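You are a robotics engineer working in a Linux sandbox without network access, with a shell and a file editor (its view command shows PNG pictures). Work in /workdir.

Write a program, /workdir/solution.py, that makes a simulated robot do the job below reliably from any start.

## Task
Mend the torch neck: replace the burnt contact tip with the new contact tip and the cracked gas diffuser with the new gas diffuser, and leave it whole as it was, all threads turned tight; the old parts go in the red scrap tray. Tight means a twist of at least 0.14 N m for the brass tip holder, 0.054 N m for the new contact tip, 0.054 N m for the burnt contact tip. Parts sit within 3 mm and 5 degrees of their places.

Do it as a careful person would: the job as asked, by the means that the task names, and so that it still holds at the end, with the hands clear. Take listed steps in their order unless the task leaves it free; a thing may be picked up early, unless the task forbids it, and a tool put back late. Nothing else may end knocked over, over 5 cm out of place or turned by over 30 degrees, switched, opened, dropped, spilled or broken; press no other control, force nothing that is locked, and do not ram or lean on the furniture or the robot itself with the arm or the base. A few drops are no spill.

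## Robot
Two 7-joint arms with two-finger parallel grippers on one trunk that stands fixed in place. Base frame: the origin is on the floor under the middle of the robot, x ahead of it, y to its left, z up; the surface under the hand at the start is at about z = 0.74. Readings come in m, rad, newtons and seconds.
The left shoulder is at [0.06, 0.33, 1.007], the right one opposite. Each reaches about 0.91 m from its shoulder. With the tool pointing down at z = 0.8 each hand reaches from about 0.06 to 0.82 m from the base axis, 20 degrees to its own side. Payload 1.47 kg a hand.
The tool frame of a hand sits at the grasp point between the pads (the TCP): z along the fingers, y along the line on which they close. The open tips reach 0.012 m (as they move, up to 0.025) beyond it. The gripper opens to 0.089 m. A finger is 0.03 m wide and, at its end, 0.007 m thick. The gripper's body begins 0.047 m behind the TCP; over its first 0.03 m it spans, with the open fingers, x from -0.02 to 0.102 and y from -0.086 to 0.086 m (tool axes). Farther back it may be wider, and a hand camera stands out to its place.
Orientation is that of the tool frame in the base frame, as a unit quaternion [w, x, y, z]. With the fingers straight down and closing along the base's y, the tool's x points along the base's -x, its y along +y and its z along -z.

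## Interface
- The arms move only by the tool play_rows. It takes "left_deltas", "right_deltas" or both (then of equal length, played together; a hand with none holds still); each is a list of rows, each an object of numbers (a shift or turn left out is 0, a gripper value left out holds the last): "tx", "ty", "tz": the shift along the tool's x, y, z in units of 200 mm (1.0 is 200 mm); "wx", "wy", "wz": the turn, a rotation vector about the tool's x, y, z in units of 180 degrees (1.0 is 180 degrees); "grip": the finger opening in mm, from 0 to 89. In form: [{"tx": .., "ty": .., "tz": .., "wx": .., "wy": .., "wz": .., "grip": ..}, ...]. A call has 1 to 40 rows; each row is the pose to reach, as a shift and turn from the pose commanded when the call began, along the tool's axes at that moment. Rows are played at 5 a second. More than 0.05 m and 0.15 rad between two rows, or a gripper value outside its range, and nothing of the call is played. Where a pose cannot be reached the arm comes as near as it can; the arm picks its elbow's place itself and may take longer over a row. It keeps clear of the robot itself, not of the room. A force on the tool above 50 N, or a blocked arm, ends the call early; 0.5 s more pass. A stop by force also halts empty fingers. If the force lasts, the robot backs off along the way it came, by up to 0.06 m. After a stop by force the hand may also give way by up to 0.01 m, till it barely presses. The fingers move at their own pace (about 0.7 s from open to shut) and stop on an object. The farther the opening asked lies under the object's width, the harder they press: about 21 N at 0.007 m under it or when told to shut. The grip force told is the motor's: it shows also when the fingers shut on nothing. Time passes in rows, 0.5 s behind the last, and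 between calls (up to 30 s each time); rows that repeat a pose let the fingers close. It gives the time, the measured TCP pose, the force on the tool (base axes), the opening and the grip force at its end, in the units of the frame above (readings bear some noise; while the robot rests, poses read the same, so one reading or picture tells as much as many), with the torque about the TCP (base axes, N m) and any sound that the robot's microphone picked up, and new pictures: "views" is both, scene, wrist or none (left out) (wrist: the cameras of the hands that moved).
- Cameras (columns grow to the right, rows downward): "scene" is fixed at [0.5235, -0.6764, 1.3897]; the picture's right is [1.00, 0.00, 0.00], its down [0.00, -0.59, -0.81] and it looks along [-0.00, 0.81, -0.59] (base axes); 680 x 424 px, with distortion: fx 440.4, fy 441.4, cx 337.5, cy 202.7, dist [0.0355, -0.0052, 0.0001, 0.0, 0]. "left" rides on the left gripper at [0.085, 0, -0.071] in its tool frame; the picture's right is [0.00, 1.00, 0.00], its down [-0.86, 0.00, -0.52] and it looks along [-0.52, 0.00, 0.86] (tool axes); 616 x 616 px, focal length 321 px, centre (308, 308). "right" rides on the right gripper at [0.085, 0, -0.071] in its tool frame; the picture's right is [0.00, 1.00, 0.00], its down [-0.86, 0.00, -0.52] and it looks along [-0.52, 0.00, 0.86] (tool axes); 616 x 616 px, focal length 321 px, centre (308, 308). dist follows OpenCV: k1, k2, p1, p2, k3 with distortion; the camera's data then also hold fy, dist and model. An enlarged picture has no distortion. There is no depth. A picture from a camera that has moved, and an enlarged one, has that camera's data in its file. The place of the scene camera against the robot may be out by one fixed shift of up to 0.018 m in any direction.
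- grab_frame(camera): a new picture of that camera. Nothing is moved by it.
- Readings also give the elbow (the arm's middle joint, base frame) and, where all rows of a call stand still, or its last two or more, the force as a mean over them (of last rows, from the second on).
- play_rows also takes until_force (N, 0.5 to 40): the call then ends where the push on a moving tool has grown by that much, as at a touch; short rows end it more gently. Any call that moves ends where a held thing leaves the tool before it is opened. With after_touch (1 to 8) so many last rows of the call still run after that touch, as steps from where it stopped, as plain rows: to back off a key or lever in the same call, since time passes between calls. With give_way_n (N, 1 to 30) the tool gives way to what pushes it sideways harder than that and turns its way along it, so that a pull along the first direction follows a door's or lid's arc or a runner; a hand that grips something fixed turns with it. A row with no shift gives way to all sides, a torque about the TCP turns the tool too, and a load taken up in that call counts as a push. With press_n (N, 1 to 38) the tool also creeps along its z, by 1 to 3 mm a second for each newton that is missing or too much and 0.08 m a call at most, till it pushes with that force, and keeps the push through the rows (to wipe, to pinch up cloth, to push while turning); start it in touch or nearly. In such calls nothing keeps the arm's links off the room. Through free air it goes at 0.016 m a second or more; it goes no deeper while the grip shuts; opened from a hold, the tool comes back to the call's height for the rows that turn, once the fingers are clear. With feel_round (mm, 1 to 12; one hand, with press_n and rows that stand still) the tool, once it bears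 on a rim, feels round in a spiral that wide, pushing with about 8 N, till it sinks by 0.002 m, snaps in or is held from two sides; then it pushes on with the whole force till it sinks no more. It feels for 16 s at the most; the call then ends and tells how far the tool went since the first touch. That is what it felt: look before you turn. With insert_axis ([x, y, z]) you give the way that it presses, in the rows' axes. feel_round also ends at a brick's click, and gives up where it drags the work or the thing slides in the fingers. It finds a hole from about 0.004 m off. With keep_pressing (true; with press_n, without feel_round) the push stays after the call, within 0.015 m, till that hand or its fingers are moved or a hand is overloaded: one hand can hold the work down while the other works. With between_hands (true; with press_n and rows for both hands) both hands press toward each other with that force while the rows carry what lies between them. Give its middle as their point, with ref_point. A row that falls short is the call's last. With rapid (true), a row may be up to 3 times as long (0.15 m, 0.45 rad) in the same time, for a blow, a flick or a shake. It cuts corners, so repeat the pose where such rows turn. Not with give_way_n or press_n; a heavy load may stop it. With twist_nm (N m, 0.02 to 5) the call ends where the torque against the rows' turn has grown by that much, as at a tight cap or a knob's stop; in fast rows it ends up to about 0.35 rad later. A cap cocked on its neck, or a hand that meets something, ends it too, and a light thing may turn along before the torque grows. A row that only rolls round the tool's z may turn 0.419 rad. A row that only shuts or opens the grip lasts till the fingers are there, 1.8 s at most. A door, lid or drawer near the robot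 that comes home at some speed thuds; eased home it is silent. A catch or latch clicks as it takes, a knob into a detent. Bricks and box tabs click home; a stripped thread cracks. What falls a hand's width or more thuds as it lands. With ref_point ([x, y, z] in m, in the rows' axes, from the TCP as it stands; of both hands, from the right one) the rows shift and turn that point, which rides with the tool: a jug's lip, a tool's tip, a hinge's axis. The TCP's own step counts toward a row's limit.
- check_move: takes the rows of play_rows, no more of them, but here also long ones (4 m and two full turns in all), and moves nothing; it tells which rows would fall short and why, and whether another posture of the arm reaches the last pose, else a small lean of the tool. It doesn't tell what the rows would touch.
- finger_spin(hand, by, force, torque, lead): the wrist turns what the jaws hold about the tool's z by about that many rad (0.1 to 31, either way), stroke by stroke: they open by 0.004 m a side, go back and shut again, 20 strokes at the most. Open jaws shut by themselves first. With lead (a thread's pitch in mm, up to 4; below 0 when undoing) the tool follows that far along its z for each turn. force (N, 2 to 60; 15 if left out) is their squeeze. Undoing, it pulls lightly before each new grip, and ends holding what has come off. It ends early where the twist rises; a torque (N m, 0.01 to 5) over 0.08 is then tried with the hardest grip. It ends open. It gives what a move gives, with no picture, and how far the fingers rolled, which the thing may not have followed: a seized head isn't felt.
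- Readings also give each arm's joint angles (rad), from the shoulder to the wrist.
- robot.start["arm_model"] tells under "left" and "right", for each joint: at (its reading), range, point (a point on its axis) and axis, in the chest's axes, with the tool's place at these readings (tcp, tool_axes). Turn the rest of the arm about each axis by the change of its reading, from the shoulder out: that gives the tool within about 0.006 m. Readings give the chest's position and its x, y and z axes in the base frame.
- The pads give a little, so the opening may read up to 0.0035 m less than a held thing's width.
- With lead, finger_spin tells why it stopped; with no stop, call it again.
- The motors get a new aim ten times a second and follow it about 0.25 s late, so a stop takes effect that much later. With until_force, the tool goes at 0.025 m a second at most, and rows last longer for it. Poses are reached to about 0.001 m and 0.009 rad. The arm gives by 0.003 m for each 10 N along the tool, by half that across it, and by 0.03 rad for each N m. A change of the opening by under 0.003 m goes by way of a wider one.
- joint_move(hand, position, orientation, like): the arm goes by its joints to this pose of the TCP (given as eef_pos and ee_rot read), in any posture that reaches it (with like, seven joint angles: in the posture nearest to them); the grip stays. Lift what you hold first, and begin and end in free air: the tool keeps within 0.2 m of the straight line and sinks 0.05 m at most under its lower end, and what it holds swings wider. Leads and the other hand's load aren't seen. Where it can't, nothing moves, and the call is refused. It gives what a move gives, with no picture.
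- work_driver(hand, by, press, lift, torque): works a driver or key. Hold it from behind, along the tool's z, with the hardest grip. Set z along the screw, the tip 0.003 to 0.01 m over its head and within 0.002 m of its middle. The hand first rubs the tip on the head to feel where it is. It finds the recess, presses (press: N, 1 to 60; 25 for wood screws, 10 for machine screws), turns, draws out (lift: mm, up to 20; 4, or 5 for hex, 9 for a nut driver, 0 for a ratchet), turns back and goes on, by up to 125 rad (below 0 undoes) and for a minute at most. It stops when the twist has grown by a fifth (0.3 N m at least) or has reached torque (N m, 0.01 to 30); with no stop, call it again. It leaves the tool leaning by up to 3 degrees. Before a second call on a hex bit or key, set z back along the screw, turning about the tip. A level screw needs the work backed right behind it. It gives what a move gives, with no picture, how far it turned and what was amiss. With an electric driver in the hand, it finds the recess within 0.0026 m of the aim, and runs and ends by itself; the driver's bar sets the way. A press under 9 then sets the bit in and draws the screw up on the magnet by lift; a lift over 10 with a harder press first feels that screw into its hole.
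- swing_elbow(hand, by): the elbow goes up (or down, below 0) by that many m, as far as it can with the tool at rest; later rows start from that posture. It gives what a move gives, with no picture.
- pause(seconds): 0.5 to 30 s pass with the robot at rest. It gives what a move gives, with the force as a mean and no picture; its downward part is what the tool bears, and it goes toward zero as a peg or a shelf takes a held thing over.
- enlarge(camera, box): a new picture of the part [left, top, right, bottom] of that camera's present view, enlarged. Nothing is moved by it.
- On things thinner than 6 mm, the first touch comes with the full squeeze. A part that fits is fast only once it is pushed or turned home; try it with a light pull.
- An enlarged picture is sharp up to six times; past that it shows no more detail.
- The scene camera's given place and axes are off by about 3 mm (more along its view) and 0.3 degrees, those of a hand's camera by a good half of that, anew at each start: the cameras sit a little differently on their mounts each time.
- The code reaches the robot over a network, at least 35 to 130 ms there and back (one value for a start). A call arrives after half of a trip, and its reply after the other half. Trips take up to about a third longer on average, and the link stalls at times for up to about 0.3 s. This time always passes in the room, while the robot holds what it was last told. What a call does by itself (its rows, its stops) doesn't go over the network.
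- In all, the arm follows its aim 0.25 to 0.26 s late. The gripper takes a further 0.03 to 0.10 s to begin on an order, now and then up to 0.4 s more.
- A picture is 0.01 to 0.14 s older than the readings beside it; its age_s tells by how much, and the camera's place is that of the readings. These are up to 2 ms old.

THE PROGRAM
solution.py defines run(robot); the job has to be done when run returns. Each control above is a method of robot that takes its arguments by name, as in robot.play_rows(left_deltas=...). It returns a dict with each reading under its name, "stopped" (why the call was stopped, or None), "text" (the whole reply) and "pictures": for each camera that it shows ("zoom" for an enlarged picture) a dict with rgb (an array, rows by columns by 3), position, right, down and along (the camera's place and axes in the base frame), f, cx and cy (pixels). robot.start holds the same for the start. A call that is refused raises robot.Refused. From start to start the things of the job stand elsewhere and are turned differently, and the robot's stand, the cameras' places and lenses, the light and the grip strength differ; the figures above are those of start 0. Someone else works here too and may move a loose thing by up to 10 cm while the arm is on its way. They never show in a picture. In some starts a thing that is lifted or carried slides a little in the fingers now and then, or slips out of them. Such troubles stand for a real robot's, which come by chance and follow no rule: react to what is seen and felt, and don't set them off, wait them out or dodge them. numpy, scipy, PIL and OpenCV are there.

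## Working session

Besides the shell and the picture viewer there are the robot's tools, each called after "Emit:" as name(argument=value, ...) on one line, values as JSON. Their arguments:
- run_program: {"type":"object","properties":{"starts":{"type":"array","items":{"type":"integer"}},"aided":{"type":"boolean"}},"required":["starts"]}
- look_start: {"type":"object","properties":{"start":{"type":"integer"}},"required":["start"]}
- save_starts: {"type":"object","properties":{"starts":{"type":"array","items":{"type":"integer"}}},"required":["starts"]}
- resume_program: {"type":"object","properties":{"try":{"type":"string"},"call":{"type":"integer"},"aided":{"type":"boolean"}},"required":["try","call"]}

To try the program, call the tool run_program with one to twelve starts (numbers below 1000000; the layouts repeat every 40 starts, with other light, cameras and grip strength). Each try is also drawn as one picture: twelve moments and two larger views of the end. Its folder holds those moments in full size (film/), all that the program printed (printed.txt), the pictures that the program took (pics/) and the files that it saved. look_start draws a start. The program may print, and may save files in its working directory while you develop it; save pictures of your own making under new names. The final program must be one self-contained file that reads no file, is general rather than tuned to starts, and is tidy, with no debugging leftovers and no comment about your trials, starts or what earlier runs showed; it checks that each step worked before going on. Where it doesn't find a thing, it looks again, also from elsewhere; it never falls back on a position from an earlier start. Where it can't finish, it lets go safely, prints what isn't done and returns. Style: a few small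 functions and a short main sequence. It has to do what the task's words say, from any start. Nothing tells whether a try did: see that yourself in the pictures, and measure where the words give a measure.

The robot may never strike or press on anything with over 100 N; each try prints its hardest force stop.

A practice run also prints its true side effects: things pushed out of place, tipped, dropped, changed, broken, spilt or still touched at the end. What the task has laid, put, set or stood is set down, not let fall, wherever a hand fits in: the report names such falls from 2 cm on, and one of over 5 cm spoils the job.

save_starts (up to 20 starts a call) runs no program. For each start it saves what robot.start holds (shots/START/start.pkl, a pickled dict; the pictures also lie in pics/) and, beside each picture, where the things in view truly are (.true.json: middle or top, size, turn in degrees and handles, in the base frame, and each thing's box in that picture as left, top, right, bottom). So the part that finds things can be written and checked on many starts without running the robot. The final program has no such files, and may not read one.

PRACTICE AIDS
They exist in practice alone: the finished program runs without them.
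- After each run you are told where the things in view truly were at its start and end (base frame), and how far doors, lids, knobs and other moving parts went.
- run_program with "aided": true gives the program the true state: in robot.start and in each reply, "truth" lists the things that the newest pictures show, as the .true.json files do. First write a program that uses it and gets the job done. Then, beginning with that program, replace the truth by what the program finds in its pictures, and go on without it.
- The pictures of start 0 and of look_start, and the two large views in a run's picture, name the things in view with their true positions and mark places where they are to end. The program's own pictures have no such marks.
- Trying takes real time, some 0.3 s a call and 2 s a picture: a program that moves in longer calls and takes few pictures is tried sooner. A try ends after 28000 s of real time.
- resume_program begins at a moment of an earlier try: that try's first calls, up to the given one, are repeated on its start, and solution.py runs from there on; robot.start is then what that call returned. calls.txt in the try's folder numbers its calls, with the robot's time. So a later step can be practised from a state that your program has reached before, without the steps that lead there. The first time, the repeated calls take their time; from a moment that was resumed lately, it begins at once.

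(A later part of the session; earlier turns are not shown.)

```bash
cd /workdir; cat src/c_hand.py
```

```text
class Part:
    """A loose part. Heights: seat, of its foot on the torch over the table; hold, of the fingertips over its
    foot when it is taken standing; waist, of the point over its foot where it is pinched when it lies."""

    def __init__(self, name, shape, colour, seat, hold, waist):
        self.name, self.shape, self.colour = name, shape, colour
        self.seat, self.hold, self.waist, self.width = TABLE + seat, hold, waist, 2 * shape.radius
        self.opening, self.play = self.width + 0.014, shape.length / 80
        self.pose, self.last_seen, self.on_torch, self.misses = None, None, False, []

    def seated(self, torch, height=0.0):
        """Its pose on a torch at that place, so far above its seat."""
        return Pose(at(torch, self.seat + height + self.shape.length / 2), UP)

    def body(self, margin=0.0):
        """Points that enclose it."""
        spine = self.pose.middle + np.outer([-0.4, 0, 0.4], self.shape.length * self.pose.axis)
        return np.vstack([column(point, self.shape.radius + margin, point[2] + self.shape.radius) for point in spine])

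    def doubt(self, why):
        """Forget its pose, so that it is sought elsewhere first."""
        self.misses += [self.pose.middle] * MISSES
        self.pose = None
        return Retry(f'the {self.name} {why}')


class Hand:
    """One arm with its gripper and camera."""

    def __init__(self, robot, name, readings):
        self.robot, self.name, self.readings = robot, name, readings
        self.side = 1 if name == 'left' else -1
        self.shoulder = np.array(readings['chest position']) + readings['arm_model'][name]['point'][0]
        first = View(readings['pictures'][name])
        self.lens = (self.rot.inv().apply(first.pos - self.pos), self.rot.inv().as_matrix() @ first.axes, first)
        self.grey = np.median(first.rgb[100:FINGER_ROW].reshape(-1, 3), axis=0)
        self.home = {'position': self.pos.tolist(), 'orientation': self.read('ee_rot').tolist(),
                     'like': self.read('joint angles').tolist()}
        self.offset, self.still, self.torch, self.load, self.held = np.zeros(3), True, None, None, None

    def call(self, control, **arguments):
        try:
            reply = getattr(self.robot, control)(**arguments)
        except self.robot.Refused as refusal:
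            raise Retry(f'the robot refused a move: {refusal}')
        self.readings.update(reply)
        self.still = control in ('pause', 'grab_frame', 'enlarge')
        trace(self, control, arguments, reply)  # DEBUG
        return reply

    def read(self, what):
        return np.array(self.readings[f'{self.name}_{what}'])

    @property
    def pos(self):
        return self.read('eef_pos')

    @property
    def rot(self):
        return Rot.from_quat(np.roll(self.read('ee_rot'), -1))

    @property
    def width(self):
        return float(self.read('gripper_width'))

    def bearing(self, point):
        return direction(point - self.shoulder)

    @property
    def angles(self):
        """Yaw, counted through the wrist's whole range, and pitch."""
        _, across, along = self.rot.as_matrix().T
        yaw = np.degrees(np.arctan2(-across[0], across[1]))
        wound = self.bearing(self.pos) + self.side * (np.degrees(self.read('joint angles')[6]) + 180)
        return np.array([yaw + 360 * np.round((wound - yaw) / 360), np.degrees(np.arctan2(along @ heading(yaw), -along[2]))])

    def wind(self, yaw, point):
        """The same yaw within the wrist's range at that point, or None in the wrist's dead sector."""
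        turn = self.side * (yaw - self.bearing(point)) % 360
        return self.bearing(point) + self.side * turn if 24 < turn < 325 else None

    def reaches(self, pos, rot):
        along = rot.apply(UP)
        wrist = pos - 0.247 * along - self.shoulder
        depth = wrist @ along
        stretch = np.hypot(depth, np.linalg.norm(wrist - depth * along) - 0.076)
        return 0.22 < stretch < 0.636 and wrist[0] > 0.1 and wrist[1] * self.side > -0.52

    def holds(self, part):
        return -0.0045 < self.width - part.width < 0.003

    def rest(self):
        """Wait till the arm and the fingers are still, and make sure that the load is still there."""
        if not self.still:
            self.call('pause', seconds=0.5)
        if self.load and not self.holds(self.load):
            part, self.load = self.load, None
            part.last_seen, part.on_torch = self.pos, apart(self.pos, self.torch) < 0.05
            raise Retry(f'the {part.name} slipped out of the fingers')

    def play(self, poses, grip=None, **options):
        """Play poses given in the base frame as rows; returns why they stopped, or None."""
        back, rows = self.rot.inv(), []
        for pos, rot in poses:
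            steps = np.r_[back.apply(pos - self.pos) / 0.2, (back * rot).as_rotvec() / np.pi]
            rows.append(dict(zip(('tx', 'ty', 'tz', 'wx', 'wy', 'wz'), steps.tolist())))
            if grip is not None:
                rows[-1]['grip'] = round(grip * 1000, 1)
        stopped = self.call('play_rows', **{f'{self.name}_deltas': rows}, **options)['stopped']
        if self.load and (stopped or not self.holds(self.load)):
            self.rest()
        return stopped

    def glide(self, pos, angles=None, step=0.04, **options):
        """Go along a straight line, step m a row; returns why it stopped early, or None."""
        while True:
            here, now = self.pos, self.angles
            turn = np.zeros(2) if angles is None else angles - now
            count = int(max(np.linalg.norm(pos - here) / step, np.abs(turn).sum() / 7.5)) + 1
            shares = np.arange(1, min(count, 22) + 1) / count
            poses = [(here + s * (pos - here), self.rot if angles is None else orient(*(now + s * turn))) for s in shares]
            stopped = self.play(poses, **options)
            progress = np.linalg.norm(self.pos - here) / step + np.abs(self.angles - now).sum() / 7.5
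            if stopped or count <= 22 or progress < 8:
                return stopped

    def is_at(self, pos, angles):
        return np.linalg.norm(pos - self.pos) < 0.0025 and np.abs(self.angles - angles).max() < 1.5

    def move(self, pos, angles, grip=None, **options):
        """Go to a pose through free air; an arm that cannot get there rises and takes up its first posture."""
        for _ in range(3):
            if not self.is_at(pos, angles) or (grip and abs(self.width - grip) > 0.003):
                self.glide(pos, angles, grip=grip, **options)
        if not self.is_at(pos, angles):
            self.glide(at(self.pos, TRAVEL_Z + 0.07), step=0.025)
            if self.pos[2] > TRAVEL_Z + 0.04:
                self.call('joint_move', hand=self.name, **self.home)
            raise Retry(f'the {self.name} hand did not get where it was sent')

    def centre(self, point):
        """Close in on the vertical through a point by small nudges, as the joints move in steps."""
        for _ in range(6):
            self.rest()
            if apart(self.pos, point) < 0.0005:
                break
            self.glide(self.pos + 0.6 * at(point - self.pos, 0))

    def clear_height(self):
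        """The height at which the hand and its load pass over the torch."""
        hang = 0 if self.load is None else self.load.shape.length / 2 + self.held.middle[2]
        return max(TRAVEL_Z, TORCH_TOP + 0.035 + hang)

    def rise(self):
        if self.pos[2] < self.clear_height() - 0.005:
            self.glide(at(self.pos, self.clear_height()), step=0.025)

    def travel(self, pos, angles, **options):
        """Rise and cross above everything on the table, to end over pos; wide turns are made upright."""
        self.rise()
        z, (yaw, pitch) = max(pos[2], self.clear_height()), self.angles
        if abs(angles[0] - yaw) > 35 and max(abs(angles[1]), abs(pitch)) > 20:
            for point, turn in (self.pos, yaw), (pos, angles[0]):
                self.move(at(self.shoulder + 0.48 * heading(self.bearing(point)), z), (turn, 0))
        self.move(at(pos, z), angles, **options)

    def lower(self, z, force=4, step=0.005):
        """Go straight down to z, or only until something is touched; tells whether something was."""
        return bool(self.glide(at(self.pos, z), step=step, until_force=force))

    def grip(self, width):
        self.play([(self.pos, self.rot)], grip=width)

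    def seize(self, part, pose):
        """Shut the fingers on a part that has this pose; they centre it between them."""
        self.grip(0)
        if not self.holds(part):
            self.grip(part.opening)
            raise Retry(f'the fingers missed the {part.name}')
        middle, axis = self.to_tool(pose)
        self.load, self.held = part, Pose(middle * [1, 0, 1], unit(axis * [1, 0, 1]))
        part.pose, part.on_torch, part.misses = None, False, []

    def release(self):
        part, self.load = self.load, None
        part.pose = None if part.on_torch else self.to_base(self.held)
        self.grip(self.width + 0.012)

    def to_tool(self, pose):
        return Pose(self.rot.inv().apply(pose.middle - self.pos), self.rot.inv().apply(pose.axis))

    def to_base(self, pose):
        return Pose(self.pos + self.rot.apply(pose.middle), self.rot.apply(pose.axis))

    def upright_pitch(self):
        """The pitch at which the load stands upright."""
        x, _, z = self.held.axis
        return np.degrees(np.arctan2(-x, -z))

    def look(self):
        self.rest()
        return View(self.call('grab_frame', camera=self.name)['pictures'][self.name], self.offset)

    def zoom(self, point, radius):
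        """An enlarged picture of the ball of that radius round a point."""
        self.rest()
        place, axes, lens = self.lens
        local = (self.rot.inv().apply(point - self.pos) - place) @ axes - self.offset
        half = int(np.clip(lens.f * radius / local[2], 52, 300))
        u, v = np.clip(lens.centre + lens.f * local[:2] / local[2], half, len(lens.rgb) - half).astype(int).tolist()
        reply = self.call('enlarge', camera=self.name, box=[u - half, v - half, u + half, v + half])
        return View(reply['pictures']['zoom'], self.offset)

    def inspect(self):
        """Look at the load and note how it sits in the fingers; tells whether it sits as it did."""
        length, expected, (x, y, z) = self.load.shape.length, self.to_base(self.held), self.rot.as_matrix().T
        view, shape = self.zoom(expected.middle, 0.55 * length + 0.016), Pinched(self.load.shape, y)
        near = np.vstack([shifts(0.001 * x, 0.0015 * y, 0.002 * z), turns(0.03 * y)])
        far = np.vstack([shifts(0.003 * x, 0.0015 * y, 0.004 * z), turns(0.08 * y)])
        slides = product(np.arange(0.003, 0.45 * length, 0.007), (0, 0.16, -0.16, 0.32, -0.32))
        guesses = (search(shape, view, moved(expected, np.r_[-drop * UP, tilt * y]), far) for drop, tilt in slides)
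        pose, match = best_of(fit(shape, view, guess, near) for guess in chain([expected], guesses))
        same = np.linalg.norm(np.array([x, z]) @ (pose.middle - expected.middle)) < 0.003 and pose.axis @ expected.axis > 0.999
        show('inspect', self, self.load, view, pose, match, same)  # DEBUG
        if match > FAIR_MATCH and not same:
            self.held = Pose(self.to_tool(pose).middle * [1, 0, 1], self.to_tool(pose).axis)
        return match > FAIR_MATCH and same
```

```bash
cd /workdir; cat src/b_vision.py
```

```text
class View:
    """A picture with the place and axes of its camera; offset is the mount's error in the camera's axes."""

    def __init__(self, picture, offset=np.zeros(3)):
        self.rgb, self.f = picture['rgb'], picture['f']
        self.centre = np.array([picture['cx'], picture['cy']]) - 0.5
        self.axes = np.array([picture['right'], picture['down'], picture['along']]).T
        self.pos = picture['position'] + self.axes @ offset
        self.widened = {}

    def pixel(self, points):
        local = (np.asarray(points) - self.pos) @ self.axes
        return self.centre + self.f * local[..., :2] / np.maximum(local[..., 2:], 1e-3)

    def ground(self, pixels, z):
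        """Where the rays through these pixels meet the level z."""
        flat = (np.asarray(pixels, float) - self.centre) / self.f
        rays = np.concatenate([flat, np.ones_like(flat[..., :1])], -1) @ self.axes.T
        return self.pos + rays * (z - self.pos[2]) / np.minimum(rays[..., 2:], -1e-3)

    def inside(self, pixels, margin=2):
        return np.all((pixels > margin) & (pixels < np.array(self.rgb.shape[1::-1]) - 1 - margin), axis=-1)

    def hull(self, points):
        """The mask of the pixels that these points enclose."""
        corners = cv2.convexHull(self.pixel(points).astype(np.int32))
        return cv2.fillConvexPoly(np.zeros(self.rgb.shape[:2], np.uint8), corners, 1) > 0

    @cached_property
    def smooth(self):
        return cv2.GaussianBlur(np.sqrt(self.rgb.astype(np.float32) + 4), (0, 0), 1.1)

    def sample(self, pixels):
        return cv2.remap(self.smooth, pixels.astype(np.float32), None, cv2.INTER_CUBIC, borderMode=cv2.BORDER_REPLICATE)

    @cached_property
    def ridges(self):
        """For eight directions, how clearly each pixel lies on an edge that faces that way (0 to 1)."""
        gx, gy = cv2.Sobel(self.smooth, -1, 1, 0), cv2.Sobel(self.smooth, -1, 0, 1)
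        xx, xy, yy = (gx * gx).sum(2), (gx * gy).sum(2), (gy * gy).sum(2)
        maps = []
        for angle in np.arange(8) * 22.5:
            c, s, _ = heading(angle).tolist()
            across = np.sqrt(np.abs(c * c * xx + 2 * c * s * xy + s * s * yy))
            along = np.sqrt(np.abs(xx + yy - across ** 2))
            line = cv2.line(np.zeros((5, 5), np.uint8), (round(2 - 2 * c), round(2 - 2 * s)),
                            (round(2 + 2 * c), round(2 + 2 * s)), 1)
            clear = np.maximum(across - 1.2 * along - 0.5, 0) / (across + 0.7)
            maps.append(clear * (across >= cv2.dilate(across, line)))
        return maps

    def edge_score(self, pixels, normals, slack):
        """How well these pixels lie on edges with these normals, give or take slack pixels."""
        if slack not in self.widened:
            box = np.ones((2 * slack + 1,) * 2, np.uint8)
            self.widened[slack] = np.array([np.pad(cv2.blur(cv2.dilate(m, box), (slack | 1,) * 2), 1) for m in self.ridges])
        maps = self.widened[slack]
        way = np.round(np.arctan2(normals[:, 1], normals[:, 0]) * 8 / np.pi).astype(int) % 8
        u, v = (np.clip(pixels[..., i] + 1.5, 0, maps.shape[2 - i] - 1).astype(np.int32) for i in (0, 1))
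        return maps[way, v, u].mean(-1)


class Shape:
    """A turned body, given by the corners (radius, height) of its half section in mm, anticlockwise."""

    def __init__(self, *corners):
        corners = np.array(corners, float)
        self.radius, self.length = corners.max(0) / 1000
        self.section = np.zeros((int(self.length * 2e4) + 3, int(self.radius * 2e4) + 3), np.uint8)
        cv2.fillPoly(self.section, [np.round(corners * 20 + [0, 1]).astype(np.int32)], 1)
        self.section = cv2.erode(self.section, np.ones((5, 5), np.uint8), borderValue=0)
        self.corners = corners / 1000 - [0, self.length / 2]
        self.faces = unit(np.roll(self.corners, -1, 0) - self.corners)[:, ::-1] * [1, -1]

    def rest_height(self, axis):
        """How high its middle lies when it rests on a level surface with this axis."""
        return (self.corners @ [np.hypot(*axis[:2]), -axis[2]]).max()

    def hides(self, points, eye):
        steps = np.r_[0.0003, 0.0006, np.arange(0.001, self.length + self.radius, 0.0007)]
        rays = points[:, None] + unit(eye - points)[:, None] * steps[:, None]
        rows = np.clip((rays[..., 2] + self.length / 2) * 2e4 + 1, 0, self.section.shape[0] - 1).astype(int)
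        columns = np.minimum(np.hypot(rays[..., 0], rays[..., 1]) * 2e4, self.section.shape[1] - 1).astype(int)
        return self.section[rows, columns].any(1)

    def edges(self, pose, eye):
        """Points along the outline and the sharp rims as seen from eye, and their directions."""
        toward = eye - pose.middle
        front = unit(toward - (toward @ pose.axis) * pose.axis + 1e-9)
        frame = np.array([front, np.cross(pose.axis, front), pose.axis])
        eye, spacing, points, ways = frame @ toward, self.radius / 8, [], []
        for i, (r, z) in enumerate(self.corners):
            before, after = self.faces[i - 1], self.faces[i]
            turn = np.linspace(0, 2 * np.pi, max(12, int(2 * np.pi * r / spacing)), endpoint=False)
            c, s = np.cos(turn), np.sin(turn)
            facing = [n[0] * (eye[0] * c - r) + n[1] * (eye[2] - z) > 0 for n in (before, after)]
            edge = (facing[0] != facing[1]) | (facing[0] & (before @ after < 0.3))
            points.append(np.c_[r * c, r * s, z + 0 * c][edge])
            ways.append(np.c_[-s, c, 0 * c][edge])
            run = self.corners[(i + 1) % len(self.corners)] - (r, z)
            grazing = (r - after[1] / max(after[0], 1e-6) * (eye[2] - z)) / eye[0]
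            count = int(np.linalg.norm(run) / spacing * unit(eye)[0])
            for side in (-1, 1) if after[0] > 0.5 and abs(grazing) < 1 and count else ():
                outward = np.array([[grazing, side * np.sqrt(1 - grazing ** 2), 0], UP])
                points.append(((r, z) + np.outer(np.arange(count) + 0.5, run / count)) @ outward)
                ways.append(np.tile(unit(run) @ outward, (count, 1)))
        points, ways = np.vstack(points), np.vstack(ways)
        shown = ~self.hides(points, eye)
        return pose.middle + points[shown] @ frame, ways[shown] @ frame


class Pinched:
    """A shape between the pads, which cover its edges where it is widest."""

    def __init__(self, shape, across):
        self.shape, self.across = shape, across

    def edges(self, pose, eye):
        points, ways = self.shape.edges(pose, eye)
        free = np.abs((points - pose.middle) @ self.across) < self.shape.radius - 0.0007
        return points[free], ways[free]


def shifts(*vectors):
    return np.c_[np.reshape(vectors, (-1, 3)), np.zeros((len(vectors), 3))]


def turns(*vectors):
    return np.roll(shifts(*vectors), 3, axis=1)


def moved(pose, motion):
    return Pose(pose.middle + motion[:3], Rot.from_rotvec(motion[3:]).apply(pose.axis))


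def outline(shape, view, pose, motions):
    """The shape's edge pixels, their normals, and how each pixel goes with each of the motions."""
    points, ways = shape.edges(pose, view.pos)
    pixels = view.pixel(points)
    normals = unit(view.pixel(points + 1e-4 * ways) - pixels)[:, ::-1] * [1, -1]
    nudges = motions[:, None, :3] + np.cross(motions[:, None, 3:], points - pose.middle)
    return pixels, normals, (view.pixel(points + 0.01 * nudges) - pixels) / 0.01


def search(shape, view, pose, motions):
    """The pose, within the span of the motions, whose outline lies best on the picture's edges."""
    window, gone = np.inf, np.zeros(len(motions))
    while window > 3:
        pixels, normals, flow = outline(shape, view, pose, motions)
        _, spans, ways = np.linalg.svd((flow * normals).sum(2).T / np.sqrt(len(pixels)), full_matrices=False)
        reach = np.minimum(1.3 * spans, window)
        slack = next(s for s in (1, 2, 4, 8, 16, 32, 64) if np.prod(2 * (reach // s) + 1) < 6000)
        grid = np.array(list(product(*(np.arange(-(r // slack), r // slack + 1) for r in reach))))
        grid = grid * slack / spans @ ways
        grid = grid[np.abs(grid + gone).max(1) < 1.1]
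        every = slice(None, None, 1 + len(pixels) // 150)
        tried = pixels[every].astype(np.float32) + np.tensordot(grid.astype(np.float32), flow[:, every].astype(np.float32), 1)
        best = grid[np.argmax(view.edge_score(tried, normals[every], slack) - 0.01 * ((grid + gone) ** 2).sum(1))]
        pose, gone, window = moved(pose, best @ motions), gone + best, min(3 * slack, window / 2)
    return pose


def polish(shape, view, pose, motions):
    """Pull the outline onto the nearest edges; returns the pose and how well it is borne out (0 to 1)."""
    gone = np.zeros(len(motions))
    for reach in (5, 4, 3, 2.5, 2.5):
        pixels, normals, flow = outline(shape, view, pose, motions)
        steps = np.arange(-reach - 0.5, reach + 0.6, 0.25)
        colours = view.sample(pixels[:, None] + steps[:, None] * normals[:, None])
        slopes = np.linalg.norm(colours[:, 4:] - colours[:, :-4], axis=2)
        peak = slopes.argmax(1)
        found = (peak > 0) & (peak < slopes.shape[1] - 1) & view.inside(pixels)
        weights = found * slopes.max(1) ** 2 / (slopes.max(1) ** 2 + 0.04)
        effect, misses = (flow * normals).sum(2).T, steps[peak + 2]
        change = np.zeros(len(motions))
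        for _ in range(6):
            trust = 0.3 * weights / (1 + ((misses - effect @ change) / (reach / 4)) ** 2)
            change = np.linalg.solve(effect.T * trust @ effect + np.eye(len(motions)), effect.T * trust @ misses - gone)
        pose, gone = moved(pose, change @ motions), gone + change
    pixels, normals, _ = outline(shape, view, pose, motions)
    return pose, float(view.edge_score(pixels, normals, 2))


def fit(shape, view, pose, wide, fine=np.zeros((0, 6))):
    """Find a shape near a pose: searched for along the wide motions, then polished along the fine ones too."""
    return polish(shape, view, search(shape, view, pose, wide), np.vstack([wide, fine]))


def best_of(fits):
    """The best of some (pose, match) pairs, taken one by one until a match is clear."""
    best = (None, 0.0)
    for found in fits:
        if found[1] >= best[1]:
            best = found
        if best[1] > CLEAR_MATCH:
            break
    return best


NOZZLE_SHAPE = Shape((10.6, 0), (13.45, 0), (13.45, 59.5), (9.95, 80.8), (7.9, 80.8), (10.6, 59.5))
DIFFUSER_SHAPE = Shape((8.1, 0), (9.3, 0), (10, 0.7), (10, 17.6), (9.3, 18.3), (8.1, 18.3), (7.2, 17.4), (7.2, 0.9))
TIP_SHAPE = Shape((0.6, 0), (3.2, 0), (4, 1.2), (4, 6.8), (5.45, 6.8), (6.05, 7.4), (6.05, 25.4), (3.8, 32.4),
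                  (3.1, 33.1), (0.6, 33.1))
```

```bash
cd /workdir; cat src/d_bench.py
```

```text
GRID = np.stack(np.meshgrid(np.arange(0.16, 0.92, CELL), np.arange(-0.56, 0.62, CELL), indexing='ij'), -1)


def colour_masks(rgb, grey):
    """Which pixels are copper, red, blue, white, or grey to black, judged against the table's grey."""
    tone = cv2.GaussianBlur(rgb.astype(np.float32), (0, 0), 0.7) / grey + 0.01
    r, g, b = np.moveaxis(tone, 2, 0)
    masks = {'copper': (r > 1.25 * g) & (g > 1.22 * b) & (r > 0.33) & (r < 2.6 * g),
             'red': (r > 2.2 * g) & (g < 1.3 * b) & (r > 0.3),
             'blue': (b > 1.4 * r) & (b > 1.18 * g) & (b > 0.25)}
    masks['grey'] = masks['black'] = (tone.max(2) < 0.55) & (b < 1.6 * r) & (r < 2.2 * g)
    plain = ~np.any(list(masks.values()), axis=0)
    around = cv2.blur(g * plain, (45, 45)) / (cv2.blur(plain * 1.0, (45, 45)) + 1e-6)
    masks['white'] = plain & (g > 1.17 * around) & (r > b)
    return masks


def has_colour(part, view, pose, grey):
    """Whether the picture shows the part's colour within its outline."""
    inside = view.hull(part.shape.edges(pose, view.pos)[0])
    r, g, b = np.percentile(view.rgb[inside] / grey, 65, axis=0) if inside.any() else np.zeros(3)
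    say(f'   colour {part.name} {r:.2f} {g:.2f} {b:.2f}')  # DEBUG
    return {'copper': g > 0.33 and r > 1.4 * b, 'white': b > 0.63 and r < 1.5 * b, 'grey': b < 0.63, 'black': g < 0.37}[part.colour]


def from_above(view, mask, z):
    """A picture's mask as a map over GRID, for things at the level z."""
    pixels = view.pixel(np.dstack([GRID, np.full(GRID.shape[:2], z)])).astype(np.float32)
    return cv2.remap(mask.astype(np.uint8), pixels, None, cv2.INTER_NEAREST) > 0


def blobs(mask):
    """The points of each connected patch of a map."""
    labels, _ = ndimage.label(ndimage.binary_closing(mask), np.ones((3, 3)))
    return [GRID[box][labels[box] == i + 1] for i, box in enumerate(ndimage.find_objects(labels))]


def gripper_boxes(opening):
    """Boxes (lowest and highest corner, tool frame) that enclose the gripper."""
    half, knuckle = opening / 2, 0.055 + 0.4 * opening
    finger = [((-0.015, half, 0.015), (0.015, half + 0.008, FINGERTIP)),
              ((-0.015, half, -0.012), (0.015, half + 0.014, 0.016)),
              ((-0.015, half, -0.028), (0.015, half + 0.021, -0.012))]
    body = [((-0.018, -knuckle, -0.075), (0.018, knuckle, -0.028)), ((-0.028, -0.052, -0.07), (0.034, 0.052, -0.045)),
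            ((-0.038, -0.052, -0.15), (0.038, 0.052, -0.07)), ((-0.055, -0.018, -0.117), (0, 0.018, -0.08)),
            ((0.07, -0.017, -0.1), (0.108, 0.017, -0.065)), ((0, -0.012, -0.13), (0.08, 0.012, -0.08)),
            ((-0.045, -0.045, -0.3), (0.045, 0.045, -0.15))]
    return np.sort(np.vstack([finger, np.array(finger) * [1, -1, 1], body]), axis=1)


def gaps(boxes, points):
    """The distance of each point from each box."""
    return np.linalg.norm(np.maximum(np.maximum(boxes[:, 0] - points[:, None], points[:, None] - boxes[:, 1]), 0), axis=2)


def clearance(tcp, rot, opening, obstacles):
    """The least gap that the gripper keeps from the obstacles, and its body from the table."""
    boxes = gripper_boxes(opening)
    local = rot.inv().apply(obstacles[np.linalg.norm((obstacles - tcp)[:, :2], axis=1) < 0.25] - tcp)
    corners = tcp + rot.apply([corner for box in boxes[6:] for corner in product(*box.T)])
    return min(gaps(boxes, local).min(initial=1), corners[:, 2].min() - TABLE)


class Bench:
    """The two hands and what is known of the things on the table."""

    def __init__(self, robot):
        readings = dict(robot.start)
        self.hands = [Hand(robot, name, readings) for name in ('right', 'left')]
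        self.hand = self.hands[0]
        self.nozzle = Part('nozzle', NOZZLE_SHAPE, 'copper', seat=0.0987, hold=0.026, waist=0.04)
        self.old_tip = Part('burnt contact tip', TIP_SHAPE, 'black', seat=0.1475, hold=0.011, waist=0.02)
        self.new_tip = Part('new contact tip', TIP_SHAPE, 'copper', seat=0.1475, hold=0.011, waist=0.02)
        self.old_diffuser = Part('cracked gas diffuser', DIFFUSER_SHAPE, 'grey', seat=0.134, hold=0.004, waist=0.018)
        self.new_diffuser = Part('new gas diffuser', DIFFUSER_SHAPE, 'white', seat=0.134, hold=0.004, waist=0.018)
        self.parts = [self.nozzle, self.old_tip, self.old_diffuser, self.new_tip, self.new_diffuser]
        self.torch = self.tray = self.view = self.masks = None
        self.blue, self.leaflet, self.leaflet_match = np.zeros(GRID.shape[:2], bool), [], FAINT_MATCH

    def by_turn(self, hands):
        """These hands, the working one first."""
        return sorted(hands, key=lambda hand: hand is not self.hand)

    def others(self, part):
        """The other parts that rest at known places."""
        return [other for other in self.parts if other.pose and other is not part]

    def park(self, hand):
        place = np.array([0.36, 0.43 * hand.side, 1.08])
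        if np.linalg.norm(hand.pos - place) > 0.02:
            hand.travel(place, (60 * hand.side, 0))

    def use(self, hand):
        """Make room for this hand."""
        self.park(self.hands[hand is self.hands[0]])
        self.hand = hand
        return hand

    def look(self):
        """Take a picture with the working hand and note what stands in the way; tells whether it shows the tray."""
        view = self.view = self.hand.look()
        clear = np.zeros(view.rgb.shape[:2], bool)
        clear[:FINGER_ROW - 70 * bool(self.hand.load)] = True
        self.masks = {name: mask & clear for name, mask in colour_masks(view.rgb, self.hand.grey).items()}
        seen = from_above(view, clear, PLATE_TOP)
        self.blue[seen] = from_above(view, self.masks['blue'], PLATE_TOP)[seen]
        if self.torch is not None and self.leaflet_match < 0.95:
            self.spot_leaflet()
        return self.spot_tray()

    def spot_leaflet(self):
        """Find the leaflet that leans behind the torch by its foot, the line where table gives way to paper."""
        sheet = np.array(list(product(np.arange(-0.216, 0.22, 0.008), np.arange(0, 0.26, 0.008))))
        for ahead, turn in product(np.arange(0.08, 0.28, 0.002), range(-22, 23)):
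            back, along = heading(turn), heading(turn + 90)
            foot = self.torch + [ahead, 0, TABLE] + np.outer(np.arange(-0.4, 0.4, 0.01), along)
            table, paper = self.view.sample(self.view.pixel([foot, foot + 0.006 * back])).sum(2)
            matches = ndimage.uniform_filter1d(np.clip(paper - table - 1, -2, 3) / 3, 42, mode='constant')
            if matches.max() > self.leaflet_match:
                self.leaflet_match = matches.max()
                self.leaflet = [foot[matches.argmax()] + sheet @ [along, UP + 0.65 * back]]

    def spot_tray(self):
        red = cv2.morphologyEx(self.masks['red'].astype(np.uint8), cv2.MORPH_CLOSE, np.ones((9, 9), np.uint8))
        red = from_above(self.view, red, TRAY_RIM) & from_above(self.view, red, TABLE + 0.008)
        patches = [patch for patch in blobs(red) if len(patch) * CELL ** 2 > 0.001]
        if patches:
            middle, size, turn = cv2.minAreaRect(np.vstack(patches).astype(np.float32) * 1000)
            say(f'   tray {np.round(middle)} {np.round(size)} {turn:.0f} leaflet {self.leaflet_match:.2f}')  # DEBUG
            if np.abs(np.sort(size)[::-1] / 1000 - TRAY_SIZE).max() < 0.014:
                self.tray = Pose(at(middle, 0) / 1000, heading(turn + 90 * (size[1] > size[0])))
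                return True
        return False

    def scan(self):
        """Look over the table from one place after another."""
        for hand in self.by_turn(self.hands)[:1 if self.hand.load else 2]:
            for x, y, z, yaw in (0.49, 0.06, 1.15, 0), (0.5, 0.24, 1.13, 15), (0.34, 0.1, 1.15, 0), (0.56, 0.14, 1.07, 90):
                self.use(hand).travel(np.array([x, y * hand.side, z]), (yaw * hand.side, 0))
                yield self.look()

    def find_tray(self):
        if not (self.look() or any(self.scan())):
            raise Retry('the tray is nowhere to be seen')

    def tray_margin(self, point):
        """How far a point lies inside the tray's outline."""
        if self.tray is None:
            return -1
        away = at(point, 0) - self.tray.middle
        return (TRAY_SIZE / 2 - np.abs([away @ self.tray.axis, away @ np.cross(UP, self.tray.axis)])).min()

    def floor(self, point):
        """The height of what a part rests on at this point."""
        ahead, aside = (at(point, 0) - self.torch)[:2]
        if -0.028 < ahead < 0.09 and abs(aside) < 0.044:
            return PLATE_TOP
        return TABLE + 0.004 * (self.tray_margin(point) > 0)

    def spot_torch(self):
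        """Find the nozzle as an upright streak of copper in the latest picture."""
        levels = np.linspace(self.nozzle.seat + 0.008, TORCH_TOP - 0.008, 7)
        votes = ndimage.gaussian_filter(np.mean([from_above(self.view, self.masks['copper'], z) for z in levels], axis=0), 3)
        if votes.max() > 0.6:
            pose = self.nozzle.seated(GRID[np.unravel_index(votes.argmax(), votes.shape)])
            view = self.hand.zoom(pose.middle, 0.06)
            pose, support = fit(NOZZLE_SHAPE, view, pose, shifts(*np.diag([0.015, 0.015, 0.005])))
            show('torch', self.hand, self.nozzle, view, pose, support)  # DEBUG
            if support > FAIR_MATCH:
                self.torch = at(pose.middle, 0)
                return True
        return False

    def resting(self, part, place, axis):
        return Pose(at(place, self.floor(place) + part.shape.rest_height(axis)), axis)

    def fit_resting(self, part, view, place, axis, spread):
        """Fit a part that stands, lies or leans about so, near the line of sight through a place."""
        place = view.ground(view.pixel(place), self.resting(part, place, axis).middle[2])
        swings = [0.2 * UP, 0.15 * unit(np.cross(UP, axis))][:0 if stands(axis) else 1 if abs(axis[2]) < 0.05 else 2]
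        wide = np.vstack([shifts(*np.eye(3)[:2] * spread), turns(*swings)])
        return fit(part.shape, view, Pose(place, axis), wide, shifts(UP * (0.003 if self.hand.torch is None else 0.0003)))

    def examine(self, part, place, axes, spread):
        """The part's pose, if an enlarged picture shows it near that place with about one of these axes, or leaning."""
        view = self.hand.zoom(place, 0.55 * part.shape.length + spread + 0.008)
        pose, match = best_of(self.fit_resting(part, view, place, axis, spread) for axis in axes)
        if FAINT_MATCH < match < CLEAR_MATCH:
            hinge = unit(np.cross(pose.middle - view.pos, pose.axis))
            tilted = Rot.from_rotvec(np.outer(np.radians(range(15, 360, 15)), hinge)).apply(pose.axis)
            leaning = best_of(self.fit_resting(part, view, pose.middle, axis, spread) for axis in tilted if 0.1 < abs(axis[2]) < 0.97)
            if leaning[1] > match + 0.08:
                pose, match = leaning
        show('examine', self.hand, part, view, pose, match)  # DEBUG
        sightline = self.hand.rot.inv().apply(np.linspace(view.pos, pose.middle, 150) - self.hand.pos)
        in_sight = gaps(gripper_boxes(self.hand.width)[:6], sightline).min() > 0
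        enough = match > (FAIR_MATCH if len(axes) == 1 else GOOD_MATCH)
        return pose if enough and in_sight and has_colour(part, view, pose, self.hand.grey) else None

    def confirm(self, part):
        """Take a last look at a part; returns by how much its place was corrected."""
        pose = self.examine(part, part.pose.middle, [part.pose.axis], 0.005)
        if pose is None:
            raise part.doubt('is no longer where it was')
        shift, part.pose = at(pose.middle - part.pose.middle, 0), pose
        return shift

    def candidates(self, part):
        """Where the latest picture has patches of the part's colour and size, the likeliest first."""
        level, area = TABLE + 0.35 * part.shape.length + 0.004, part.width * part.shape.length / CELL ** 2
        known = [column(self.torch, 0.015, TORCH_TOP, TABLE + 0.075)] + [other.body(0.002) for other in self.others(part)]
        mask = self.masks[part.colour] & ~np.any([self.view.hull(points) for points in known + self.leaflet], axis=0)
        places = [at(patch.mean(0), level) for patch in blobs(from_above(self.view, mask, level)) if 0.12 < len(patch) / area < 3]
        expected = self.torch - [0.1, 0, 0] if part.last_seen is None else part.last_seen
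        misses = [sum(apart(place, miss) < 0.015 for miss in part.misses) for place in places]
        order = np.argsort([apart(place, expected) + 0.1 * count for place, count in zip(places, misses)])
        return [places[i] for i in order if misses[i] < MISSES]

    def spot(self, part):
        """Look for a loose part where it was, then wherever else the latest picture suggests."""
        if part.pose:
            part.last_seen = part.pose.middle
            part.pose = self.examine(part, part.last_seen, [part.pose.axis], 0.008)
        for place in self.candidates(part)[:4]:
            if part.pose is None:
                axes = [UP, *map(heading, range(0, 360, 20)), -UP]
                part.pose = self.examine(part, place, axes, 0.008 + 0.15 * part.shape.length)
                part.misses += [] if part.pose else [place]
        return part.pose is not None

    def find(self, part):
        """Look for a loose part from where the hand is, then from all over the table."""
        self.look()
        if not (self.spot(part) or any(self.spot(part) for _ in self.scan())):
            part.misses = []
            raise Retry(f'the {part.name} is nowhere to be seen')

    def obstacles(self, but):
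        """Points on everything that stands on the table, but one part."""
        points = [column(self.torch, 0.014, TORCH_TOP), column(self.torch + [0.02, 0, 0], 0.014, TABLE + 0.08),
                  column(self.torch + [0.04, 0, 0], 0.02, TABLE + 0.05)]
        blue = GRID[::2, ::2][ndimage.binary_opening(self.blue)[::2, ::2]]
        on_plate = np.linalg.norm(blue - self.torch[:2] - [0.03, 0], axis=1) < 0.09
        points.append(np.c_[blue, np.where(on_plate, PLATE_TOP, BLOCK_TOP) - 0.002])
        if self.tray:
            sides = np.array([self.tray.axis, np.cross(UP, self.tray.axis)]) * TRAY_SIZE[:, None] / 2
            rim = np.array([(a, b)[::way] for a in np.linspace(-1, 1, 21) for b in (-1, 1) for way in (1, -1)]) @ sides
            points += [self.tray.middle + rim + z * UP for z in (TRAY_RIM, TRAY_RIM - 0.012)]
        return np.vstack(points + self.leaflet + [other.body() for other in self.others(but)])

    def room(self, places, part):
        """How far each of the places lies from everything but that part."""
        obstacles = self.obstacles(part)[:, :2]
        return [np.linalg.norm(obstacles - place[:2], axis=1).min() for place in places]

    def plan(self, hands, options, part, opening=None):
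        """The cheapest (hand, tcp, angles) among the options (cost, tcp, yaw, pitch) that is in reach and clear."""
        obstacles, best, least = self.obstacles(part), None, np.inf
        for hand, (cost, tcp, yaw, pitch) in product(hands, options):
            yaw = hand.wind(yaw, tcp)
            if yaw is None:
                continue
            cost += abs(yaw - hand.angles[0]) / 400 + 0.3 * (hand is not self.hand)
            rot = orient(yaw, pitch)
            if cost < least and hand.reaches(tcp, rot) and hand.reaches(at(tcp, TRAVEL_Z), rot):
                gap = clearance(tcp, rot, opening or part.opening, obstacles)
                cost += 100 * max(0.014 - gap, 0)
                if gap > 0.002 and cost < least:
                    best, least = (hand, tcp, (yaw, pitch)), cost
        return best

    def free_spots(self, part):
        """Places on the robot's side of the torch, the roomiest and nearest first."""
        spots = [self.torch + [x, y, 0] for x in np.arange(-0.24, -0.01, 0.02) for y in np.arange(-0.24, 0.25, 0.02)]
        room = np.minimum(self.room(spots, part), 0.11)
        merit = [r - 0.1 * apart(spot, self.hand.pos) - 0.1 * abs(spot[1]) for r, spot in zip(room, spots)]
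        return [spots[i] for i in np.argsort(merit)[::-1] if room[i] > 0.04 and spots[i][0] > 0.34]

    def torch_hands(self):
        """The hands that can work upright over the torch, the working one first."""
        return self.by_turn(hand for hand in self.hands if hand.reaches(at(self.torch, TRAVEL_Z + 0.006), DOWN))
```

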